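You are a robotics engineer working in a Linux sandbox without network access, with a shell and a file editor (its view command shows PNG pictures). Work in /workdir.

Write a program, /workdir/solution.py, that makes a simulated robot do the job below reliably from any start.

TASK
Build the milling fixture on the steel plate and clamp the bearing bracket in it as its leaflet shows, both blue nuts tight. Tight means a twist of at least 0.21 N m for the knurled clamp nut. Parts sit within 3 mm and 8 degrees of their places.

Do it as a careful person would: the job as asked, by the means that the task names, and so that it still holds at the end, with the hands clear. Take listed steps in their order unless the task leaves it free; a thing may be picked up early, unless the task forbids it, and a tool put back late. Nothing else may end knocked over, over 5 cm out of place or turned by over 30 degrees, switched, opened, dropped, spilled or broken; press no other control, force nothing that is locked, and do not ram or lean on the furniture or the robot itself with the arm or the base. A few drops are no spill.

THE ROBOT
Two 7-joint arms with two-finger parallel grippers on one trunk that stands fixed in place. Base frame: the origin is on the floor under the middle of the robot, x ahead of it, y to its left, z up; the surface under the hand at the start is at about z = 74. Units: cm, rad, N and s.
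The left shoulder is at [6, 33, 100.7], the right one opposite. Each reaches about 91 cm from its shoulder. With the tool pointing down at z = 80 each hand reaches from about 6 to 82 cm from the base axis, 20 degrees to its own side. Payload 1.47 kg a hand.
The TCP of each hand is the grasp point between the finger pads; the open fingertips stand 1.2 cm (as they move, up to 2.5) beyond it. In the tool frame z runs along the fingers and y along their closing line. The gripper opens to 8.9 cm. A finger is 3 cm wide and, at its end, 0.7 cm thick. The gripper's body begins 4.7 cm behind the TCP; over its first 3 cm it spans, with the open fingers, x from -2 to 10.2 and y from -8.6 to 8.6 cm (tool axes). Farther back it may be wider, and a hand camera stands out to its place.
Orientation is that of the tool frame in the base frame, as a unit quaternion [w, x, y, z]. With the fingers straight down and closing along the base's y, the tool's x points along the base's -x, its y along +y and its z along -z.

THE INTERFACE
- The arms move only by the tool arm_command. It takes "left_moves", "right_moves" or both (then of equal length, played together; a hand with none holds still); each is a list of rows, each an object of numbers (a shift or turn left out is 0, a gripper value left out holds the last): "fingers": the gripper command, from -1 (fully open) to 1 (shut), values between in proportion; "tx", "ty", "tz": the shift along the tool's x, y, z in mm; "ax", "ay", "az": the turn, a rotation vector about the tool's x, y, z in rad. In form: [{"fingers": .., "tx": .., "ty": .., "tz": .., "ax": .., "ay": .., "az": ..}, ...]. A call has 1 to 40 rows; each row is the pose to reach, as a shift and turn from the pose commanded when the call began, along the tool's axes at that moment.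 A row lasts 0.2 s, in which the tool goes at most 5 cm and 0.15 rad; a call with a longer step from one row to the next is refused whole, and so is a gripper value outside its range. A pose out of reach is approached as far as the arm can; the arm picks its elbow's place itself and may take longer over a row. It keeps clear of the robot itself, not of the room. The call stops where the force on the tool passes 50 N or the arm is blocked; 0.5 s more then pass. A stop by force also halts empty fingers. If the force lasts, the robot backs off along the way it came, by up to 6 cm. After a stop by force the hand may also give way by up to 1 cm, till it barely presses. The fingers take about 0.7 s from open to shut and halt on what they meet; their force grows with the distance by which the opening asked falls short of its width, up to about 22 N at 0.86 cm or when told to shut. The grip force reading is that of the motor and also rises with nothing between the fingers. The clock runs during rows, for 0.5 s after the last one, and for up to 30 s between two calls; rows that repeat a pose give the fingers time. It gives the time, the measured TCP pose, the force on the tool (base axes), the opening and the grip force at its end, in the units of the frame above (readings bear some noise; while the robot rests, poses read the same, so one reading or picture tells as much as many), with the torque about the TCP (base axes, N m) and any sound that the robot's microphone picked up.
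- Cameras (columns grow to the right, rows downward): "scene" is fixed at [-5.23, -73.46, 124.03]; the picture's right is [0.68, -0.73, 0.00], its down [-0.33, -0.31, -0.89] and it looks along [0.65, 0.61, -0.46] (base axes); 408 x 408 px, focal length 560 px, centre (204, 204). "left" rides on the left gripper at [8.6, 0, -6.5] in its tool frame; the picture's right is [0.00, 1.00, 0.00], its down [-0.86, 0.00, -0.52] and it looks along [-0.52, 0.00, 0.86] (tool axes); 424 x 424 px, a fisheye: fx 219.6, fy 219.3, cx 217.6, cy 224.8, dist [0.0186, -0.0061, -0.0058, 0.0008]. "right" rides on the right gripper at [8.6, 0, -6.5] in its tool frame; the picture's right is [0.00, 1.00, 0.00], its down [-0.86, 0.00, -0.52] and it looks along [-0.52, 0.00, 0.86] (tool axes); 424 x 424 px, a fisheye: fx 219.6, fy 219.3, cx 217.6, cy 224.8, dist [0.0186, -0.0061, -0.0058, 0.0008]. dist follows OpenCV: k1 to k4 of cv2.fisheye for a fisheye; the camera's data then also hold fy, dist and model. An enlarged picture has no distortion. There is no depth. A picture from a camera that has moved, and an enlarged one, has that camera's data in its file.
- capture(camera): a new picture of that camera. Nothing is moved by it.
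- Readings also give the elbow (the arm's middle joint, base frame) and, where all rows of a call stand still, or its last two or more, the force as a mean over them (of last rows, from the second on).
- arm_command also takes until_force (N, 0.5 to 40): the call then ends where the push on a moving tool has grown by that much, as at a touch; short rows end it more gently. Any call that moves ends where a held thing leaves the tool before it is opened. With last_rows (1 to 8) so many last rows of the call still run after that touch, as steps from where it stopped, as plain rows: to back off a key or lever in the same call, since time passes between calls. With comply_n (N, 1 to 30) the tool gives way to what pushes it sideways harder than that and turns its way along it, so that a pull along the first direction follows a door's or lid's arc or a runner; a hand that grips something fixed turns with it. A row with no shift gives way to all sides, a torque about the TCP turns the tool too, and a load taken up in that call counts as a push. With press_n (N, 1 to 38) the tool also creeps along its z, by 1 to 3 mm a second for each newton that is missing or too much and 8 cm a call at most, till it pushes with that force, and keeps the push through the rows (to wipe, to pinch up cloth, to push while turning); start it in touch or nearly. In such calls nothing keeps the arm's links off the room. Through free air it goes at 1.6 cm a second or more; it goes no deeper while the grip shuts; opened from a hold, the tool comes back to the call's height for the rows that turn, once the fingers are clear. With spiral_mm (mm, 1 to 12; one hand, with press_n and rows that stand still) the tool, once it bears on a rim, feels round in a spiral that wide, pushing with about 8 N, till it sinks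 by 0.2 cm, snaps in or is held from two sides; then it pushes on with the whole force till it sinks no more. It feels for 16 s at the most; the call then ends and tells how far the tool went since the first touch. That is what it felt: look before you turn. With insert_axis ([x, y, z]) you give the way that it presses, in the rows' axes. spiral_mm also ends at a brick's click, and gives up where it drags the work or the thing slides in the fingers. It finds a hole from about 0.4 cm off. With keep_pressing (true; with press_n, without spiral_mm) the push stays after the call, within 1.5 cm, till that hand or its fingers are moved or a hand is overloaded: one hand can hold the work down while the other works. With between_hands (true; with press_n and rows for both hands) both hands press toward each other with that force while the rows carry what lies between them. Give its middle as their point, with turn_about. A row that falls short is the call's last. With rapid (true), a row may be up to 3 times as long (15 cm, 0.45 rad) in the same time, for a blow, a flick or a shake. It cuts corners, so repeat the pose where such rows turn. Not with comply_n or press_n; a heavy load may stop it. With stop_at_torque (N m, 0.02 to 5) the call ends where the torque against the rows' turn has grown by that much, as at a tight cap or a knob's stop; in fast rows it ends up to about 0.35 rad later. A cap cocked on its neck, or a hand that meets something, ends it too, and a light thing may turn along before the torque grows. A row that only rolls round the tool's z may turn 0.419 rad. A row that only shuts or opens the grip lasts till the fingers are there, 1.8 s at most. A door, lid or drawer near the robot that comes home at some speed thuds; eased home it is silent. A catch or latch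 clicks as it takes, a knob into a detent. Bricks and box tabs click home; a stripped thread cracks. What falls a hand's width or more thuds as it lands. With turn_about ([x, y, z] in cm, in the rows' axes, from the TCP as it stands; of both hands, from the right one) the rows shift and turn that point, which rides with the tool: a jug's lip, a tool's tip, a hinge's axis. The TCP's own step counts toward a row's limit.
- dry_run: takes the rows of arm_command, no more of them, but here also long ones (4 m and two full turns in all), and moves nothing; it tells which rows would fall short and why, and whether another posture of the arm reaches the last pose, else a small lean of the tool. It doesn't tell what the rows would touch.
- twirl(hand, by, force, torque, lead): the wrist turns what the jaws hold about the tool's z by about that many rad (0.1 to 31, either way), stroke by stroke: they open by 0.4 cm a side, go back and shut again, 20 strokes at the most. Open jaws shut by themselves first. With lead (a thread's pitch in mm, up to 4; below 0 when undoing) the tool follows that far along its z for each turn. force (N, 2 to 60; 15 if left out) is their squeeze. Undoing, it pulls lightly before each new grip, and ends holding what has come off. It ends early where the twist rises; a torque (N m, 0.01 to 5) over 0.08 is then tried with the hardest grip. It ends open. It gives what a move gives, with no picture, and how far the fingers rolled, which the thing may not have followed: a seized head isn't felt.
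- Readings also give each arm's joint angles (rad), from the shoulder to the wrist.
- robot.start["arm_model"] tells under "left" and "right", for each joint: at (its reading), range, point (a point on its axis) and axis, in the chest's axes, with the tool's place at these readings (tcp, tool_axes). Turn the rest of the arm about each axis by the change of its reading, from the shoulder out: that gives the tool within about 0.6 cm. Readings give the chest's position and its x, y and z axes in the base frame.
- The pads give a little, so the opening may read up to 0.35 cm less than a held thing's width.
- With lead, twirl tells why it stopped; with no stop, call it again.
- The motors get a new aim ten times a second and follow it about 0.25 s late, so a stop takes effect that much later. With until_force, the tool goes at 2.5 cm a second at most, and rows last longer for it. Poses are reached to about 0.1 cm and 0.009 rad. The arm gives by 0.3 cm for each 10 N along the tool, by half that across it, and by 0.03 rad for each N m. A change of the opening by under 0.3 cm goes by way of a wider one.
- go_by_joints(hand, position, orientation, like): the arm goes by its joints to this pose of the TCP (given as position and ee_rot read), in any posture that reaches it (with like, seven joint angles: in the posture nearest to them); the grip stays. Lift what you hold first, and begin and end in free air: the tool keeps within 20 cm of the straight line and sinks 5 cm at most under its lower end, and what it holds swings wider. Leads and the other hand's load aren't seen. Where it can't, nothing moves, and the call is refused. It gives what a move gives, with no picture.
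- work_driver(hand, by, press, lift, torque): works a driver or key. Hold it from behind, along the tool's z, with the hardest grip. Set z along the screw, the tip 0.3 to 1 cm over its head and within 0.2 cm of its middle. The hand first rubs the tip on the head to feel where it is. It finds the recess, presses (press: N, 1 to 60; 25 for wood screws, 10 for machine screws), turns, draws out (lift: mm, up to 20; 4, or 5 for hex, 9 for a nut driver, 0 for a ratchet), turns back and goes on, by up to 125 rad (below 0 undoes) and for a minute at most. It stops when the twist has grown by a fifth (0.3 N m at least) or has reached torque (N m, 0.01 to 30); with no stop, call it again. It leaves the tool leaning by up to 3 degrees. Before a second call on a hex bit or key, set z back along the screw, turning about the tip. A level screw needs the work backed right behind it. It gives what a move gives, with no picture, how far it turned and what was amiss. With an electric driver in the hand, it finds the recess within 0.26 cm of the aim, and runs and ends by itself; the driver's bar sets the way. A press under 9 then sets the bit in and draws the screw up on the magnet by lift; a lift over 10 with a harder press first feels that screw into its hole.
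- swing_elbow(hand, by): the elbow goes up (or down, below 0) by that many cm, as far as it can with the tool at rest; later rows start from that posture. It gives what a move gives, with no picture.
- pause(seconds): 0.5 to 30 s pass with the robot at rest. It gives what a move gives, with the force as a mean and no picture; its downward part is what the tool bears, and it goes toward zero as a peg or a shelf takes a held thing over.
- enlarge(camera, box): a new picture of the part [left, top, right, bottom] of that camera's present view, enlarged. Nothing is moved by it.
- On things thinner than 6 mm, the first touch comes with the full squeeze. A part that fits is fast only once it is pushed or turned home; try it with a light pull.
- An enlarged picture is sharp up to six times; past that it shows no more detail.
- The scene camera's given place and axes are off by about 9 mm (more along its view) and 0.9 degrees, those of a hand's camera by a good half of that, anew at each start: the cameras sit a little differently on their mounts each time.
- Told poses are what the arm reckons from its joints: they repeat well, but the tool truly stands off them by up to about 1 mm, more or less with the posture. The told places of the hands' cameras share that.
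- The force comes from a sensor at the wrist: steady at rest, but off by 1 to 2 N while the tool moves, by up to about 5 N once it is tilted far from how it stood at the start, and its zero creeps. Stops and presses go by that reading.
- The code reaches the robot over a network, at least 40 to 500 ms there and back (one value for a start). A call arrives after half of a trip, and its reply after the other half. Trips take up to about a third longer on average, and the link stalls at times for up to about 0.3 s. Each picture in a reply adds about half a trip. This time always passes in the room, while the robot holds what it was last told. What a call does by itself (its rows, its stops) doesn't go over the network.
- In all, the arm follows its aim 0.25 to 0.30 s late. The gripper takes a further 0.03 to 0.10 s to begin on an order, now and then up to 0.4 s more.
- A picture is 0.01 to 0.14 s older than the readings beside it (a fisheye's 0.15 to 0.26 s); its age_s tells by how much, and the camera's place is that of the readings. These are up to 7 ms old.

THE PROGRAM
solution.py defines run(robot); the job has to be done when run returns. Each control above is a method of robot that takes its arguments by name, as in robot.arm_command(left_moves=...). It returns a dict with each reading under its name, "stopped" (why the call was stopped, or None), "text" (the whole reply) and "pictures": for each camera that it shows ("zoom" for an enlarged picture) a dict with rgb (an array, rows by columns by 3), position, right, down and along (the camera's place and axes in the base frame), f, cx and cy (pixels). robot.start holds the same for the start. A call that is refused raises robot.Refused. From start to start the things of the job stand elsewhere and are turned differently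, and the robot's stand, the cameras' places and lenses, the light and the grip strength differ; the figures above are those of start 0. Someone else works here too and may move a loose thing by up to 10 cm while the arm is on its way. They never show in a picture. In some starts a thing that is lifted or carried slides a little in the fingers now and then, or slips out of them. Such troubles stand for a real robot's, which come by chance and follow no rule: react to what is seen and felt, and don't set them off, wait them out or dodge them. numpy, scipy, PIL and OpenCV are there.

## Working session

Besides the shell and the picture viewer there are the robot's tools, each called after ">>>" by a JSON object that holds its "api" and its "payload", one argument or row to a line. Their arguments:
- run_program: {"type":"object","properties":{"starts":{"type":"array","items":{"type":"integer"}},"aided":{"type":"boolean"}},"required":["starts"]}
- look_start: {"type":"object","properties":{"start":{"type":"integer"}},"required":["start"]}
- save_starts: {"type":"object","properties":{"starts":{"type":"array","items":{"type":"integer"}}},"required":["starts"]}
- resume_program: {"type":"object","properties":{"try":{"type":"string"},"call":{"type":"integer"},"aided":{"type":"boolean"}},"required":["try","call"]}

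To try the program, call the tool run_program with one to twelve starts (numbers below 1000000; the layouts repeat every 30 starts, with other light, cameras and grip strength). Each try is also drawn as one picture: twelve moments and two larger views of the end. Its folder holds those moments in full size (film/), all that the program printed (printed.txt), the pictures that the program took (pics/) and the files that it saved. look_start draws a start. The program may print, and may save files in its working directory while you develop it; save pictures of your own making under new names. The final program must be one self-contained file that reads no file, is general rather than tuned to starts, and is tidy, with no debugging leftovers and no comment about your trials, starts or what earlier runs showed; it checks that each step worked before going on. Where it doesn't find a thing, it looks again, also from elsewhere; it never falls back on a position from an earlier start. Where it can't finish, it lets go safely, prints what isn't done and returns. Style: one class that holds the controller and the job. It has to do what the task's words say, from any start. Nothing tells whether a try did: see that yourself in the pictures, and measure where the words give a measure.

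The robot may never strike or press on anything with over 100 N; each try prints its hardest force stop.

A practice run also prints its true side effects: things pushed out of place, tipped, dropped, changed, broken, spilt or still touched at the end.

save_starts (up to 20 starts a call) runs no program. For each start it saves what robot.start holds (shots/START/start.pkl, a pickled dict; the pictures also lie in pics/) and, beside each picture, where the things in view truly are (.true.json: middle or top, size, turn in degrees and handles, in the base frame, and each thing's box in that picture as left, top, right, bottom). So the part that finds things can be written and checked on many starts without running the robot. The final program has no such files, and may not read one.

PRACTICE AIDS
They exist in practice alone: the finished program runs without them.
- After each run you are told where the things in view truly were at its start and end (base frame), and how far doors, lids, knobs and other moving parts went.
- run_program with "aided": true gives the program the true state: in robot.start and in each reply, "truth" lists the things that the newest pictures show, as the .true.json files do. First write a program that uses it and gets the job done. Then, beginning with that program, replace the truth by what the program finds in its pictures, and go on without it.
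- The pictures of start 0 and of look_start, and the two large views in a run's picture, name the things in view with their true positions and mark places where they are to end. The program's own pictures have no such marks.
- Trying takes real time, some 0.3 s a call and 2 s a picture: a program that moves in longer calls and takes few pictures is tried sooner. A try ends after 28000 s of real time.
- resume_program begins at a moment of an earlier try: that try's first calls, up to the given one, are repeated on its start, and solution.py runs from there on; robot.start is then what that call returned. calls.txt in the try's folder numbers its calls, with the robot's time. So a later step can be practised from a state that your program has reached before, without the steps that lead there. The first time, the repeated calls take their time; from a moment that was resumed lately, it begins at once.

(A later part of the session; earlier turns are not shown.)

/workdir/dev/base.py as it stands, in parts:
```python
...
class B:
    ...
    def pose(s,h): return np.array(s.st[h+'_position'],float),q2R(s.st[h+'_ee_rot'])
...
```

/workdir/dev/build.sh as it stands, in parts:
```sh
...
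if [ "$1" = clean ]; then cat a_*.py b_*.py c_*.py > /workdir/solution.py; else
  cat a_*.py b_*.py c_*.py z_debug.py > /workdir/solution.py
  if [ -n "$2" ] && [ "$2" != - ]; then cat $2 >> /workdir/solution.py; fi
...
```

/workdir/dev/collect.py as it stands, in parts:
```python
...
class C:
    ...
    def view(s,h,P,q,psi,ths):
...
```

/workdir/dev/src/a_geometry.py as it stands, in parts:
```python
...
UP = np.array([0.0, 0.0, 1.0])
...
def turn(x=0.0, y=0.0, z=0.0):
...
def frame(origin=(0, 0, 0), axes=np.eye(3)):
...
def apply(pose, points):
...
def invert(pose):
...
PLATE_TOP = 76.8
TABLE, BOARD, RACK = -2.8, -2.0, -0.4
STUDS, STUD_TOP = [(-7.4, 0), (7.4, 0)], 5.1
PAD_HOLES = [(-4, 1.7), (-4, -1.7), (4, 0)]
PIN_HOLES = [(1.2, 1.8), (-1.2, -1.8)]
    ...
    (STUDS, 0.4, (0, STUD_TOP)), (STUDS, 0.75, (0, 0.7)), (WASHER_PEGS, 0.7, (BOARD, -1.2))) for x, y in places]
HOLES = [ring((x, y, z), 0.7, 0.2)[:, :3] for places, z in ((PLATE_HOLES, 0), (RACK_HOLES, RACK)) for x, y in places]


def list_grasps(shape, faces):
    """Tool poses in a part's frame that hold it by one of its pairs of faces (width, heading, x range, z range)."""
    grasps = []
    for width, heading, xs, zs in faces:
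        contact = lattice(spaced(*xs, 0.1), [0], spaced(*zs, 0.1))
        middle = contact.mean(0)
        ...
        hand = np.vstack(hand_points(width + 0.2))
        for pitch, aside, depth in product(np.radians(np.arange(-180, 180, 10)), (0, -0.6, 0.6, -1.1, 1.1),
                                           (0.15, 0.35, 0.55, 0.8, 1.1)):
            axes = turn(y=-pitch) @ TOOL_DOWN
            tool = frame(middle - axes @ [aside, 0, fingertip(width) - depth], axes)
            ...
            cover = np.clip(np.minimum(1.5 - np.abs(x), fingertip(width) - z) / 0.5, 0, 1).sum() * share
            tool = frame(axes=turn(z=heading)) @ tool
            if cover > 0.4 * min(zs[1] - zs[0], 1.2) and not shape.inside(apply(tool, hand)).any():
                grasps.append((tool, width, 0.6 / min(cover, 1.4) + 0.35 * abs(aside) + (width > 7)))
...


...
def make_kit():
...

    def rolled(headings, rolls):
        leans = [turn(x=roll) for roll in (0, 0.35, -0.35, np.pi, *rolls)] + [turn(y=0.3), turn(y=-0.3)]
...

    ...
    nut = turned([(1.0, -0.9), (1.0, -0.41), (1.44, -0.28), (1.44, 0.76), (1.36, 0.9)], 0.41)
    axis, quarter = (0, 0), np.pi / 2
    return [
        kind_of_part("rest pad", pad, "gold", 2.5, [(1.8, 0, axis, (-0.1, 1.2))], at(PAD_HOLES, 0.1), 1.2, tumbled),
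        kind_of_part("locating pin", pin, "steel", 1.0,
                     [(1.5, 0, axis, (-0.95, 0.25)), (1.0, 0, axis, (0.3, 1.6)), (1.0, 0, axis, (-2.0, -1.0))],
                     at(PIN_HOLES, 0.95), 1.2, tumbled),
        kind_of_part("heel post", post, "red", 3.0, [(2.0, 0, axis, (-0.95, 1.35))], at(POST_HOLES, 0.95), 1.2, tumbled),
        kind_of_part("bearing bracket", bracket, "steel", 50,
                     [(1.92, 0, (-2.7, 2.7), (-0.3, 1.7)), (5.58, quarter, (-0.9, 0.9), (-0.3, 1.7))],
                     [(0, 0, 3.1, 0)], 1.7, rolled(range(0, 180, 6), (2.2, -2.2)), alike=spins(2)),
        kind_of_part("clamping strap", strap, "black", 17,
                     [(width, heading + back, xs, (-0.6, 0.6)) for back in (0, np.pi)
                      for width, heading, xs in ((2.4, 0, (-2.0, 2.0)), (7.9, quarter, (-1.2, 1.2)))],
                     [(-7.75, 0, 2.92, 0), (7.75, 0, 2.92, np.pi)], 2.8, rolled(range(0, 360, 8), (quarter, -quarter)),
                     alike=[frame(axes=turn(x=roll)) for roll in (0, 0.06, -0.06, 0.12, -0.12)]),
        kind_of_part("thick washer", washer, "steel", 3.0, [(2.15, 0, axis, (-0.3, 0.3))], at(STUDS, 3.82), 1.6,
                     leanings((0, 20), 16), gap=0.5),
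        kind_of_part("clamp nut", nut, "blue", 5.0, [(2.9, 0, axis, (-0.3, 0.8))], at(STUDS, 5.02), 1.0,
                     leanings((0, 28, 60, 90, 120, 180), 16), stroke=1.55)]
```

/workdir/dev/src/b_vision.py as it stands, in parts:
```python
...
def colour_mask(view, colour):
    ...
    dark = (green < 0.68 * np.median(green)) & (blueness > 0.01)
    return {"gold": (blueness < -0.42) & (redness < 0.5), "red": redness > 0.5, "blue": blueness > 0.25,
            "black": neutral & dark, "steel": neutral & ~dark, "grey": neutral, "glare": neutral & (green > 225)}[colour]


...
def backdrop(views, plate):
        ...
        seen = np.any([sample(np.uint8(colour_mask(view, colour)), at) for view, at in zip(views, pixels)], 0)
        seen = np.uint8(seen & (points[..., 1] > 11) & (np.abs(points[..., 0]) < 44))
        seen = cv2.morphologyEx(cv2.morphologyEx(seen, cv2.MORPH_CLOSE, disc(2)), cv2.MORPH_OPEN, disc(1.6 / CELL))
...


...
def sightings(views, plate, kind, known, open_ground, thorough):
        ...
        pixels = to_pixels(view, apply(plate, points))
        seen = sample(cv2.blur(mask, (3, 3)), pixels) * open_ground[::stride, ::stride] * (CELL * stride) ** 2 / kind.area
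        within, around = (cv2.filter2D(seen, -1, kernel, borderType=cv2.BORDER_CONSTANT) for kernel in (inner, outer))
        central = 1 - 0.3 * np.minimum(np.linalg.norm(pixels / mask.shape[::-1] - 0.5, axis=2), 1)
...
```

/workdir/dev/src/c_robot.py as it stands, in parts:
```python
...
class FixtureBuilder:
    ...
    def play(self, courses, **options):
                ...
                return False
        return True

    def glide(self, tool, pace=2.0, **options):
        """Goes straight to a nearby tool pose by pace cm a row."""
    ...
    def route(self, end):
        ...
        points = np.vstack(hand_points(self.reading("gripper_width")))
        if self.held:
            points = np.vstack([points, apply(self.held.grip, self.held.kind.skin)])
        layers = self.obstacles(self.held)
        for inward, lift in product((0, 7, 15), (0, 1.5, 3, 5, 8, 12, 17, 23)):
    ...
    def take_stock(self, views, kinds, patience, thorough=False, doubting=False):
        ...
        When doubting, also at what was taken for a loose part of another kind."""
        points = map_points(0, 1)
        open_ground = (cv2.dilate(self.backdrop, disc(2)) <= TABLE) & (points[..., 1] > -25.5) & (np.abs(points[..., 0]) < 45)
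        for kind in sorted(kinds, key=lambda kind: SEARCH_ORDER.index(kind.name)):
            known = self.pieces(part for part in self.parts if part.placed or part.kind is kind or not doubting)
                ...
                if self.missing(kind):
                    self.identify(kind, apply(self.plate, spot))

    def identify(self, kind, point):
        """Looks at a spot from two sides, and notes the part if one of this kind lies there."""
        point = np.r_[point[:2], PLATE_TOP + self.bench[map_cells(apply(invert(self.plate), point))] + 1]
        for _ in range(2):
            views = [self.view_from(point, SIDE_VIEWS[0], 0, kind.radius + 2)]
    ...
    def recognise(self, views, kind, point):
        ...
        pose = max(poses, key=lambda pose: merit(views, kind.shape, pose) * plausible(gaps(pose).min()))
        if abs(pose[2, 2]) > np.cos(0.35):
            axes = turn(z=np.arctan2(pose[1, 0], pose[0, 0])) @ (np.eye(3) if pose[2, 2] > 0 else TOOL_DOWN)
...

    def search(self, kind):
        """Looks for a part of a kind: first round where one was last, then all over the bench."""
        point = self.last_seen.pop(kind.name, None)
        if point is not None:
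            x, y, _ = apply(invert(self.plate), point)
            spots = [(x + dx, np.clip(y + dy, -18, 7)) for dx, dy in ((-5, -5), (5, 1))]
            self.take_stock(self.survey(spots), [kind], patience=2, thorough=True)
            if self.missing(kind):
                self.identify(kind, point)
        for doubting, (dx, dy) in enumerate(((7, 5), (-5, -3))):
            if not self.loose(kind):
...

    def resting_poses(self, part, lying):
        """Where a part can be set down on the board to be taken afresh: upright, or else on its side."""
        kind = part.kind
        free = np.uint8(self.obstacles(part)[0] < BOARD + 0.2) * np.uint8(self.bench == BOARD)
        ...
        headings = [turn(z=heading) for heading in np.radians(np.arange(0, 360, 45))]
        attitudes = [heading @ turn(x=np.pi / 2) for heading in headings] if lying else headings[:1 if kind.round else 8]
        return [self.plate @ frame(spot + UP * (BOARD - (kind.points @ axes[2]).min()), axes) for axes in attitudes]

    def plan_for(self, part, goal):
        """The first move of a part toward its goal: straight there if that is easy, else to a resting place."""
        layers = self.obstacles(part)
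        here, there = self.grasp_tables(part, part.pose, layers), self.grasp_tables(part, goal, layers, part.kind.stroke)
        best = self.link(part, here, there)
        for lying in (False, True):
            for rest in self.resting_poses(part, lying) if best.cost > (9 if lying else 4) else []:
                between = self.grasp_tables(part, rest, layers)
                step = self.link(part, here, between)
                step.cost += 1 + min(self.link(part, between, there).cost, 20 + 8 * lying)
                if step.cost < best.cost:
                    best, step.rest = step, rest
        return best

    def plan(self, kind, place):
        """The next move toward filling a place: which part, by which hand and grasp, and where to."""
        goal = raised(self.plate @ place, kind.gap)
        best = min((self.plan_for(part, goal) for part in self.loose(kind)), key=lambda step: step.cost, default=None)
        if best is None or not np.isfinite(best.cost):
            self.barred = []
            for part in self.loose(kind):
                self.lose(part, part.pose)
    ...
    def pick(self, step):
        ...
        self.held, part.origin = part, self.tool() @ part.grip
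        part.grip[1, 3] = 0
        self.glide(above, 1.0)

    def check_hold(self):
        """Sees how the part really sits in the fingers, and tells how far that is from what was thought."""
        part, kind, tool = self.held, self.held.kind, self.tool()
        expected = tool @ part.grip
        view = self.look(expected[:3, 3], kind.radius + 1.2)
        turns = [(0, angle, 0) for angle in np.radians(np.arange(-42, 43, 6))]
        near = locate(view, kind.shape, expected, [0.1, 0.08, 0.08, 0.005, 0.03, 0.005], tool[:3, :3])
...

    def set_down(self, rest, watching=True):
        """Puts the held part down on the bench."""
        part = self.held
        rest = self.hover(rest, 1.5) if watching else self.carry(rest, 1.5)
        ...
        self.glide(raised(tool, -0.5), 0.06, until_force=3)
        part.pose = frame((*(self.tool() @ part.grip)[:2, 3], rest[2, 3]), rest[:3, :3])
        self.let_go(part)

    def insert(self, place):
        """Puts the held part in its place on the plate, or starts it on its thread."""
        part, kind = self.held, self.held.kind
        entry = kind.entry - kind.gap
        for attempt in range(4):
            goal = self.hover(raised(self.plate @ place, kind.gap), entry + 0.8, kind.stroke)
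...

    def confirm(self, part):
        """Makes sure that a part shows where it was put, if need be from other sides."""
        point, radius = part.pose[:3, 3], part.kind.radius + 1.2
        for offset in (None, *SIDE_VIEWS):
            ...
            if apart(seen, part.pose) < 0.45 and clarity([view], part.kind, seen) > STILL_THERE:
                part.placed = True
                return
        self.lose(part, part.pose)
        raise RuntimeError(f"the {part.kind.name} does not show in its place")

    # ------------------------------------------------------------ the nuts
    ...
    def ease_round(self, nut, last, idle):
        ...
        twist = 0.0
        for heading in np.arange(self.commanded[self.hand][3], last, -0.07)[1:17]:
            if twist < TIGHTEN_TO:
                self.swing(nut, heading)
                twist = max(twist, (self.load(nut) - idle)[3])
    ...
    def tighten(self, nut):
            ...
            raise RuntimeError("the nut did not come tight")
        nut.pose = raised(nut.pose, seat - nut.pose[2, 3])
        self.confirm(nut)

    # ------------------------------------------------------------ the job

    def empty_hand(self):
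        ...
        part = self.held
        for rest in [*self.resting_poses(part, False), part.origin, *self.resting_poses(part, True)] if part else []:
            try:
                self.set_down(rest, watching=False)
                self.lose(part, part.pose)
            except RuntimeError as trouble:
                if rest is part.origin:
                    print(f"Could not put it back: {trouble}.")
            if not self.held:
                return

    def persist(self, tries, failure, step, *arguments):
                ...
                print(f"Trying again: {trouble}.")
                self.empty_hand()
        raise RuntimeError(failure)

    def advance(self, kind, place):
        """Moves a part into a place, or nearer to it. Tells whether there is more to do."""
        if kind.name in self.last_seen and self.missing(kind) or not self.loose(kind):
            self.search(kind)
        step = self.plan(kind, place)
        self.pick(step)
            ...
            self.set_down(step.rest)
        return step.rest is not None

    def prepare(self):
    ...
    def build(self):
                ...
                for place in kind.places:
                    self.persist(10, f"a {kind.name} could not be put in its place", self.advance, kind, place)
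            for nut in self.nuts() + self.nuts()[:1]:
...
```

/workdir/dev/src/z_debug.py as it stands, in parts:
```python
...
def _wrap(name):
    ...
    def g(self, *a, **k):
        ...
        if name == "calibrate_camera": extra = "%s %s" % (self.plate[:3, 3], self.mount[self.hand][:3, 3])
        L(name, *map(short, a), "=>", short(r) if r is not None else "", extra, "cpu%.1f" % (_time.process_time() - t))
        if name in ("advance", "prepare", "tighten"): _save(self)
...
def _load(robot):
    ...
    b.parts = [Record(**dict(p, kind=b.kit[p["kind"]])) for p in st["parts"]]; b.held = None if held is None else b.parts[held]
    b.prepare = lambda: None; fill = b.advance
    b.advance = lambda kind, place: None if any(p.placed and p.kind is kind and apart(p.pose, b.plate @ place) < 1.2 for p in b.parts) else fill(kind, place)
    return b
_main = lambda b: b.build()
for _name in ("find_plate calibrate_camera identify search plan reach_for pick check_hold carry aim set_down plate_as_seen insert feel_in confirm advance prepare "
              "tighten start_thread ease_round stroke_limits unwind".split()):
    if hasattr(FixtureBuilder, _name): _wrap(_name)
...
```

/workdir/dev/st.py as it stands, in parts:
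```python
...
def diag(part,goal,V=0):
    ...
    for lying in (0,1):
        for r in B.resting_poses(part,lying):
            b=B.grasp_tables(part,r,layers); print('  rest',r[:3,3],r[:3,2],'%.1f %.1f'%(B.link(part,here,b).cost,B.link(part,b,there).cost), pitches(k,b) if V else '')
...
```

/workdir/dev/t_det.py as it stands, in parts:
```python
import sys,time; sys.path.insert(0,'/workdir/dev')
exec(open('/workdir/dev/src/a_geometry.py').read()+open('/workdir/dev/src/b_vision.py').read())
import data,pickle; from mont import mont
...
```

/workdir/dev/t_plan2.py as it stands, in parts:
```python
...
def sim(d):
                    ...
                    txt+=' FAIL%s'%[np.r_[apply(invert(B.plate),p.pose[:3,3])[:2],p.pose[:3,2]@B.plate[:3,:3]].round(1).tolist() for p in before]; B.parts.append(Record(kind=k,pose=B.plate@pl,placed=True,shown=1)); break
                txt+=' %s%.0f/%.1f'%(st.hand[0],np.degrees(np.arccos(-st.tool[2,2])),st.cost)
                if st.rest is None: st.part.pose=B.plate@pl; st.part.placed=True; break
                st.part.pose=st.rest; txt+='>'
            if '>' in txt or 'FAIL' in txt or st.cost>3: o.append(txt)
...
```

View /tmp/m.png

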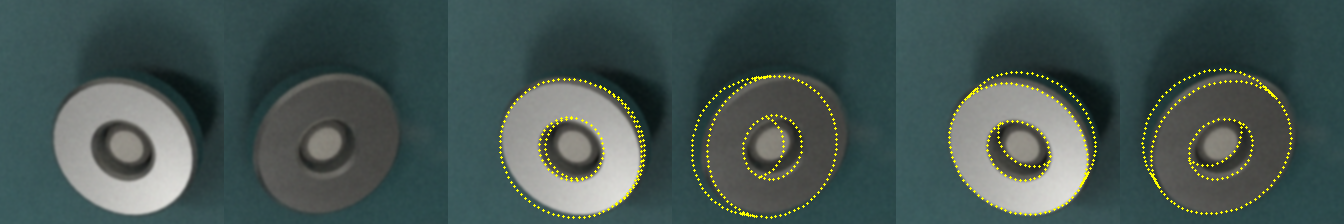

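```bash
cd /workdir/dev/src; cp -r ../src ../src_v2; python3 - <<'E'
def sub(p,pairs):
    s=open(p).read()
    for a,b in pairs:
        assert s.count(a)==1,(p,s.count(a),a)
        s=s.replace(a,b)
    open(p,'w').write(s)
sub('a_geometry.py',[
('''    """Tool poses in a part's frame that hold it by one of its pairs of faces (width, heading, x range, z range)."""
    grasps = []
    for width, heading, xs, zs in faces:
''','''    """Tool poses in a part's frame that hold it by one of its pairs of faces (width, facing, x range, z range)."""
    grasps = []
    for width, facing, xs, zs in faces:
'''),
('''        for pitch, aside, depth in product(np.radians(np.arange(-180, 180, 10)), (0, -0.6, 0.6, -1.1, 1.1),
                                           (0.15, 0.35, 0.55, 0.8, 1.1)):
''','''        pitches = [0] if facing == END_TO_END else np.radians(np.arange(-180, 180, 10))
        for pitch, aside, depth in product(pitches, (0, -0.6, 0.6, -1.1, 1.1), (0.15, 0.35, 0.55, 0.8, 1.1)):
'''),
('frame(axes=turn(z=heading)) @ tool\n','frame(axes=turn(*facing)) @ tool\n'),
('''def list_grasps(''','''ACROSS, ALONG, END_TO_END = (0, 0, 0), (0, 0, np.pi / 2), (np.pi / 2, 0, 0)


def list_grasps('''),
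('''HOLES = [ring((x, y, z), 0.7, 0.2)[:, :3] for places, z in ((PLATE_HOLES, 0), (RACK_HOLES, RACK)) for x, y in places]


ACROSS''','''HOLES = [ring((x, y, z), 0.7, 0.2)[:, :3] for places, z in ((PLATE_HOLES, 0), (RACK_HOLES, RACK)) for x, y in places]
ACROSS'''),
('''    def rolled(headings, rolls):''','''    def round_faces(length, *belts):
        return [(width, ACROSS, (0, 0), zs) for width, zs in belts] + [(length, END_TO_END, (0, 0), (-0.25, 0.25))]

    def rolled(headings, rolls):'''),
('''    axis, quarter = (0, 0), np.pi / 2
''','''    quarter = np.pi / 2
'''),
('''        kind_of_part("rest pad", pad, "gold", 2.5, [(1.8, 0, axis, (-0.1, 1.2))], at(PAD_HOLES, 0.1), 1.2, tumbled),
        kind_of_part("locating pin", pin, "steel", 1.0,
                     [(1.5, 0, axis, (-0.95, 0.25)), (1.0, 0, axis, (0.3, 1.6)), (1.0, 0, axis, (-2.0, -1.0))],
                     at(PIN_HOLES, 0.95), 1.2, tumbled),
        kind_of_part("heel post", post, "red", 3.0, [(2.0, 0, axis, (-0.95, 1.35))], at(POST_HOLES, 0.95), 1.2, tumbled),
        kind_of_part("bearing bracket", bracket, "steel", 50,
                     [(1.92, 0, (-2.7, 2.7), (-0.3, 1.7)), (5.58, quarter, (-0.9, 0.9), (-0.3, 1.7))],
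''','''        kind_of_part("rest pad", pad, "gold", 2.5, round_faces(2.6, (1.8, (-0.1, 1.2)), (1.0, (-1.15, -0.15))),
                     at(PAD_HOLES, 0.1), 1.2, tumbled),
        kind_of_part("locating pin", pin, "steel", 1.0,
                     round_faces(4.3, (1.5, (-0.95, 0.25)), (1.0, (0.3, 1.6)), (1.0, (-2.0, -1.0))),
                     at(PIN_HOLES, 0.95), 1.2, tumbled),
        kind_of_part("heel post", post, "red", 3.0, round_faces(4.3, (2.0, (-0.95, 1.35)), (1.0, (-2.0, -1.0))),
                     at(POST_HOLES, 0.95), 1.2, tumbled),
        kind_of_part("bearing bracket", bracket, "steel", 50,
                     [(1.92, ACROSS, (-2.7, 2.7), (-0.3, 1.7)), (5.58, ALONG, (-0.9, 0.9), (-0.3, 1.7))],
'''),
('''                     [(width, heading + back, xs, (-0.6, 0.6)) for back in (0, np.pi)
''','''                     [(width, (0, 0, heading + back), xs, (-0.6, 0.6)) for back in (0, np.pi)
'''),
('''[(2.15, 0, axis, (-0.3, 0.3))], at(STUDS, 3.82), 1.6,
                     leanings((0, 20), 16), gap=0.5),''','''[(2.15, ACROSS, (0, 0), (-0.3, 0.3))], at(STUDS, 3.82), 1.6,
                     leanings((0, 25, 55, 90), 16), gap=0.5),'''),
('''[(2.9, 0, axis, (-0.3, 0.8))], at(STUDS''','''round_faces(1.8, (2.9, (-0.3, 0.8))), at(STUDS'''),
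])
sub('b_vision.py',[
('''    return {"gold": (blueness < -0.42) & (redness < 0.5), "red"''','''    yellow = blueness < np.interp(green, (200, 250), (-0.42, -0.12))
    return {"gold": yellow & (redness < 0.5), "red"'''),
('''        seen = sample(cv2.blur(mask, (3, 3)), pixels) * open_ground[::stride, ::stride] * (CELL * stride) ** 2 / kind.area
''','''        eye = apply(invert(plate), view.pose[:3, 3])
        below = eye + (points - eye) * (TABLE - eye[2]) / (points[..., 2:] - eye[2])
        on_table = (below[..., 1] > TABLE_FRONT) & (np.abs(below[..., 0]) < TABLE_SIDE) & open_ground[::stride, ::stride]
        seen = sample(cv2.blur(mask, (3, 3)), pixels) * on_table * (CELL * stride) ** 2 / kind.area
'''),
('(np.abs(points[..., 0]) < 44))','(np.abs(points[..., 0]) < TABLE_SIDE))'),
])
sub('a_geometry.py',[('TABLE, BOARD, RACK = -2.8, -2.0, -0.4\n','TABLE, BOARD, RACK = -2.8, -2.0, -0.4\nTABLE_FRONT, TABLE_SIDE = -24.1, 44\n')])
sub('c_robot.py',[
('''        points = map_points(0, 1)
        open_ground = (cv2.dilate(self.backdrop, disc(2)) <= TABLE) & (points[..., 1] > -25.5) & (np.abs(points[..., 0]) < 45)
''','''        open_ground = cv2.dilate(self.backdrop, disc(2)) <= TABLE
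'''),
('''                    self.identify(kind, apply(self.plate, spot))
''','''                    self.identify(kind, self.over_bench(apply(self.plate, spot)))

    def over_bench(self, point):
        return np.r_[point[:2], PLATE_TOP + self.bench[map_cells(apply(invert(self.plate), point))] + 1]
'''),
('''        point = np.r_[point[:2], PLATE_TOP + self.bench[map_cells(apply(invert(self.plate), point))] + 1]
        for _ in range(2):''','''        for _ in range(2):'''),
('np.cos(0.35):','np.cos(0.6):'),
('''    def search(self, kind):
        """Looks for a part of a kind: first round where one was last, then all over the bench."""
        point = self.last_seen.pop(kind.name, None)
        if point is not None:
            x, y, _ = apply(invert(self.plate), point)
            spots = [(x + dx, np.clip(y + dy, -18, 7)) for dx, dy in ((-5, -5), (5, 1))]
            self.take_stock(self.survey(spots), [kind], patience=2, thorough=True)
            if self.missing(kind):
                self.identify(kind, point)
''','''    def search(self, kind, place):
        """Looks for a part of a kind: round where one was last, at the place that it was meant for, then all over."""
        point = self.last_seen.pop(kind.name, None)
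        if point is not None:
            x, y, _ = apply(invert(self.plate), point)
            spots = [(x + dx, np.clip(y + dy, -18, 7)) for dx, dy in ((-5, -5), (5, 1))]
            self.take_stock(self.survey(spots), [kind], patience=2, thorough=True)
            for spot in (apply(self.plate, place[:3, 3]), self.over_bench(point)):
                if self.missing(kind):
                    self.identify(kind, spot)
'''),
('''    def resting_poses(self, part, lying):
        """Where a part can be set down on the board to be taken afresh: upright, or else on its side."""
''','''    def resting_poses(self, part):
        """Where a part can be set down on the board to be taken afresh: the upright poses, and those on its side."""
'''),
('''        attitudes = [heading @ turn(x=np.pi / 2) for heading in headings] if lying else headings[:1 if kind.round else 8]
        return [self.plate @ frame(spot + UP * (BOARD - (kind.points @ axes[2]).min()), axes) for axes in attitudes]
''','''        return [[self.plate @ frame(spot + UP * (BOARD - (kind.points @ axes[2]).min()), axes) for axes in attitudes]
                for attitudes in (headings[:1 if kind.round else 8], [axes @ turn(x=np.pi / 2) for axes in headings])]
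'''),
('''        """The first move of a part toward its goal: straight there if that is easy, else to a resting place."""
        layers = self.obstacles(part)
        here, there = self.grasp_tables(part, part.pose, layers), self.grasp_tables(part, goal, layers, part.kind.stroke)
        best = self.link(part, here, there)
        for lying in (False, True):
            for rest in self.resting_poses(part, lying) if best.cost > (9 if lying else 4) else []:
                between = self.grasp_tables(part, rest, layers)
                step = self.link(part, here, between)
                step.cost += 1 + min(self.link(part, between, there).cost, 20 + 8 * lying)
                if step.cost < best.cost:
                    best, step.rest = step, rest
        return best
''','''        """The first move of a part toward its goal: straight there if that is easy, else to a resting place.
        Where the fingers cannot get low enough to lay it on its side, it is let go from a little above."""
        layers = self.obstacles(part)
        here, there = self.grasp_tables(part, part.pose, layers), self.grasp_tables(part, goal, layers, part.kind.stroke)
        best = self.link(part, here, there)
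        upright, lying = self.resting_poses(part)
        onward = [(0, there)]
        for rests, drops, worth in ((upright, [0], 4), (lying, (0, 0.4, 0.8, 1.2), 9)):
            for rest in rests if best.cost > worth else []:
                between = self.grasp_tables(part, rest, layers)
                remaining = 1 + min(30, *(cost + self.link(part, between, tables).cost for cost, tables in onward))
                if rests is upright:
                    onward.append((remaining, between))
                for drop in drops:
                    if remaining + 4 * drop < best.cost:
                        step = self.link(part, here, self.grasp_tables(part, raised(rest, drop), layers) if drop else between)
                        step.cost, step.rest = step.cost + remaining + 4 * drop, raised(rest, drop)
                        best = min(best, step, key=lambda option: option.cost)
        return best
'''),
('''        part.grip[1, 3] = 0
        self.glide(above, 1.0)
''','''        part.grip[1, 3] = 0
        if not self.glide(above, 0.5, until_force=12):
            self.let_go(part)
            part.placed = any(apart(part.pose, self.plate @ place) < 1.2 for place in part.kind.places if part.kind.stroke)
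            if not part.placed:
                self.barred.append((self.hand, step.tool))
                self.lose(part, part.pose)
            raise RuntimeError(f"the {part.kind.name} is held fast")
'''),
('''    def set_down(self, rest, watching=True):
        """Puts the held part down on the bench."""
''','''    def set_down(self, rest, watching=True):
        """Puts the held part down on the bench, and looks how it has come to lie."""
'''),
('''        part.pose = frame((*(self.tool() @ part.grip)[:2, 3], rest[2, 3]), rest[:3, :3])
        self.let_go(part)
''','''        part.pose = self.tool() @ part.grip
        self.let_go(part)
        self.lose(part, part.pose)
        self.identify(part.kind, self.over_bench(part.pose[:3, 3]))
'''),
('''                self.let_go(part)
                self.confirm(part)
                return
''','''                self.let_go(part)
                part.placed = self.shows_in_place(part)
                if part.placed:
                    return
                self.lose(part, part.pose)
                raise RuntimeError(f"the {kind.name} does not show in its place")
'''),
('''    def confirm(self, part):
        """Makes sure that a part shows where it was put, if need be from other sides."""
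''','''    def shows_in_place(self, part):
        """Whether a part shows where it was put, if need be from other sides."""
'''),
('''                part.placed = True
                return
        self.lose(part, part.pose)
        raise RuntimeError(f"the {part.kind.name} does not show in its place")
''','''                return True
        return False
'''),
('''np.arange(self.commanded[self.hand][3], last, -0.07)[1:17]:
            if twist < TIGHTEN_TO:
''','''np.arange(self.commanded[self.hand][3], last, -0.035)[1:31]:
            if twist < TIGHTEN_TO:
'''),
('''        nut.pose = raised(nut.pose, seat - nut.pose[2, 3])
        self.confirm(nut)
''','''        nut.pose = raised(nut.pose, seat - nut.pose[2, 3])
        if not self.shows_in_place(nut):
            raise RuntimeError("the nut does not show on its seat")
'''),
('''        for rest in [*self.resting_poses(part, False), part.origin, *self.resting_poses(part, True)] if part else []:
            try:
                self.set_down(rest, watching=False)
                self.lose(part, part.pose)
            except RuntimeError as trouble:
                if rest is part.origin:
                    print(f"Could not put it back: {trouble}.")
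            if not self.held:
                return
''','''        upright, lying = self.resting_poses(part)
        for rest in [*upright, part.origin, *lying]:
            try:
                self.set_down(rest, watching=False)
            except RuntimeError as trouble:
                if rest is part.origin:
                    print(f"Could not put it back: {trouble}.")
            if not self.held:
                return
'''),
('''                self.empty_hand()
''','''                if self.held:
                    self.empty_hand()
'''),
('''        if kind.name in self.last_seen and self.missing(kind) or not self.loose(kind):
            self.search(kind)
''','''        if any(part.placed and part.kind is kind and apart(part.pose, self.plate @ place) < 1.2 for part in self.parts):
            return False
        if kind.name in self.last_seen and self.missing(kind) or not self.loose(kind):
            self.search(kind, place)
'''),
('''        return step.rest is not None
''','''        return True
'''),
('self.persist(10, f"a','self.persist(14, f"a'),
])
sub('z_debug.py',[('feel_in confirm advance','feel_in shows_in_place advance'),
('''; fill = b.advance
    b.advance = lambda kind, place: None if any(p.placed and p.kind is kind and apart(p.pose, b.plate @ place) < 1.2 for p in b.parts) else fill(kind, place)
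''','\n'),
('"tighten start_thread ease_round','"tighten start_thread load ease_round'),
('''        L(name, *map(short, a), "=>"''','''        if name == "load": L("    load", r, "w", self.reading("gripper_width"), "h %.2f" % self.commanded[self.hand][3]); return r
        if name == "advance" and not r: return r
        if name == "pick": extra += " F %s" % np.array(self.reading("force"))
        L(name, *map(short, a), "=>"''')])
E
cd ..; sed -i 's/B.resting_poses(part,lying)/B.resting_poses(part)[lying]/' st.py
python3 - <<'E'
import re
s=open('/workdir/dev/t_plan2.py').read()
s=s.replace("txt+=' %s%.0f/%.1f'%(st.hand[0],np.degrees(np.arccos(-st.tool[2,2])),st.cost)","txt+=' %s%.0f/%.1f w%.1f'%(st.hand[0],np.degrees(np.arccos(-st.tool[2,2])),st.cost,st.width)")
s=s.replace("st.part.pose=st.rest; txt+='>'","g=B.heights_over_floor(k,st.rest[:3,:3],st.rest[:3,3]).min(); st.part.pose=raised(st.rest,-g); txt+='>%s'%('(%.1f)'%g if g>.1 else '')")
open('/workdir/dev/t_plan2.py','w').write(s)
E
(python3 t_plan2.py 108 111 90 > /tmp/p1.txt 2>&1 &) ; python3 t_plan2.py 113 119 96 > /tmp/p2.txt 2>&1; sleep 10; cat /tmp/p1.txt /tmp/p2.txt
```

```text
_start108 [62.  2.] 105s pad l40/9.3 w1.0> r50/4.9 w1.8> r0/0.8 w1.8, pin FAIL[]
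_start111 [77.  7.] 66s pad l40/10.6 w1.0> r50/6.1 w1.8> l20/1.7 w1.8, str l10/3.1 w2.4, str r30/5.6 w2.4
3_start90 [62. -8.] 75s pin l10/5.3 w1.5> l40/3.1 w1.0, str l26/4.2 w7.9> r0/0.8 w2.4
_start113 [62.  2.] 105s pad l40/9.4 w1.0> l40/4.8 w1.8> l0/0.8 w1.8, pos r60/3.7 w2.0
_start119 [ 62. -13.] 79s pin l1/5.1 w1.5> l40/3.2 w1.0, pos l10/6.3 w2.0> l30/4.1 w2.0> r0/0.7 w2.0
3_start96 [72.  7.] 74s pad r40/5.4 w1.8> l10/1.1 w1.8, pos l10/5.6 w2.0> r60/4.0 w2.0, str r0/2.7 w2.4> l0/0.7 w2.4, str r10/4.1 w2.4> l20/1.9 w2.4
```

```bash
cd /workdir && cat dev/build.sh && dev/build.sh debug && wc -l solution.py dev/src/*.py
```

```text
#!/bin/bash
# build.sh clean | build.sh debug [tail.py|-] [state.z]
cd /workdir/dev/src
if [ "$1" = clean ]; then cat a_*.py b_*.py c_*.py > /workdir/solution.py; else
  cat a_*.py b_*.py c_*.py z_debug.py > /workdir/solution.py
  if [ -n "$2" ] && [ "$2" != - ]; then cat $2 >> /workdir/solution.py; fi
  if [ -n "$3" ]; then echo "_STATE = '$(base64 -w0 /workdir/$3)'" >> /workdir/solution.py; fi
fi
python3 -c "import ast;ast.parse(open('/workdir/solution.py').read())" && wc -l /workdir/solution.py
1524 /workdir/solution.py
  1524 solution.py
   328 dev/src/a_geometry.py
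   332 dev/src/b_vision.py
   753 dev/src/c_robot.py
     8 dev/src/x_prep.py
   111 dev/src/z_debug.py
  3056 total
```

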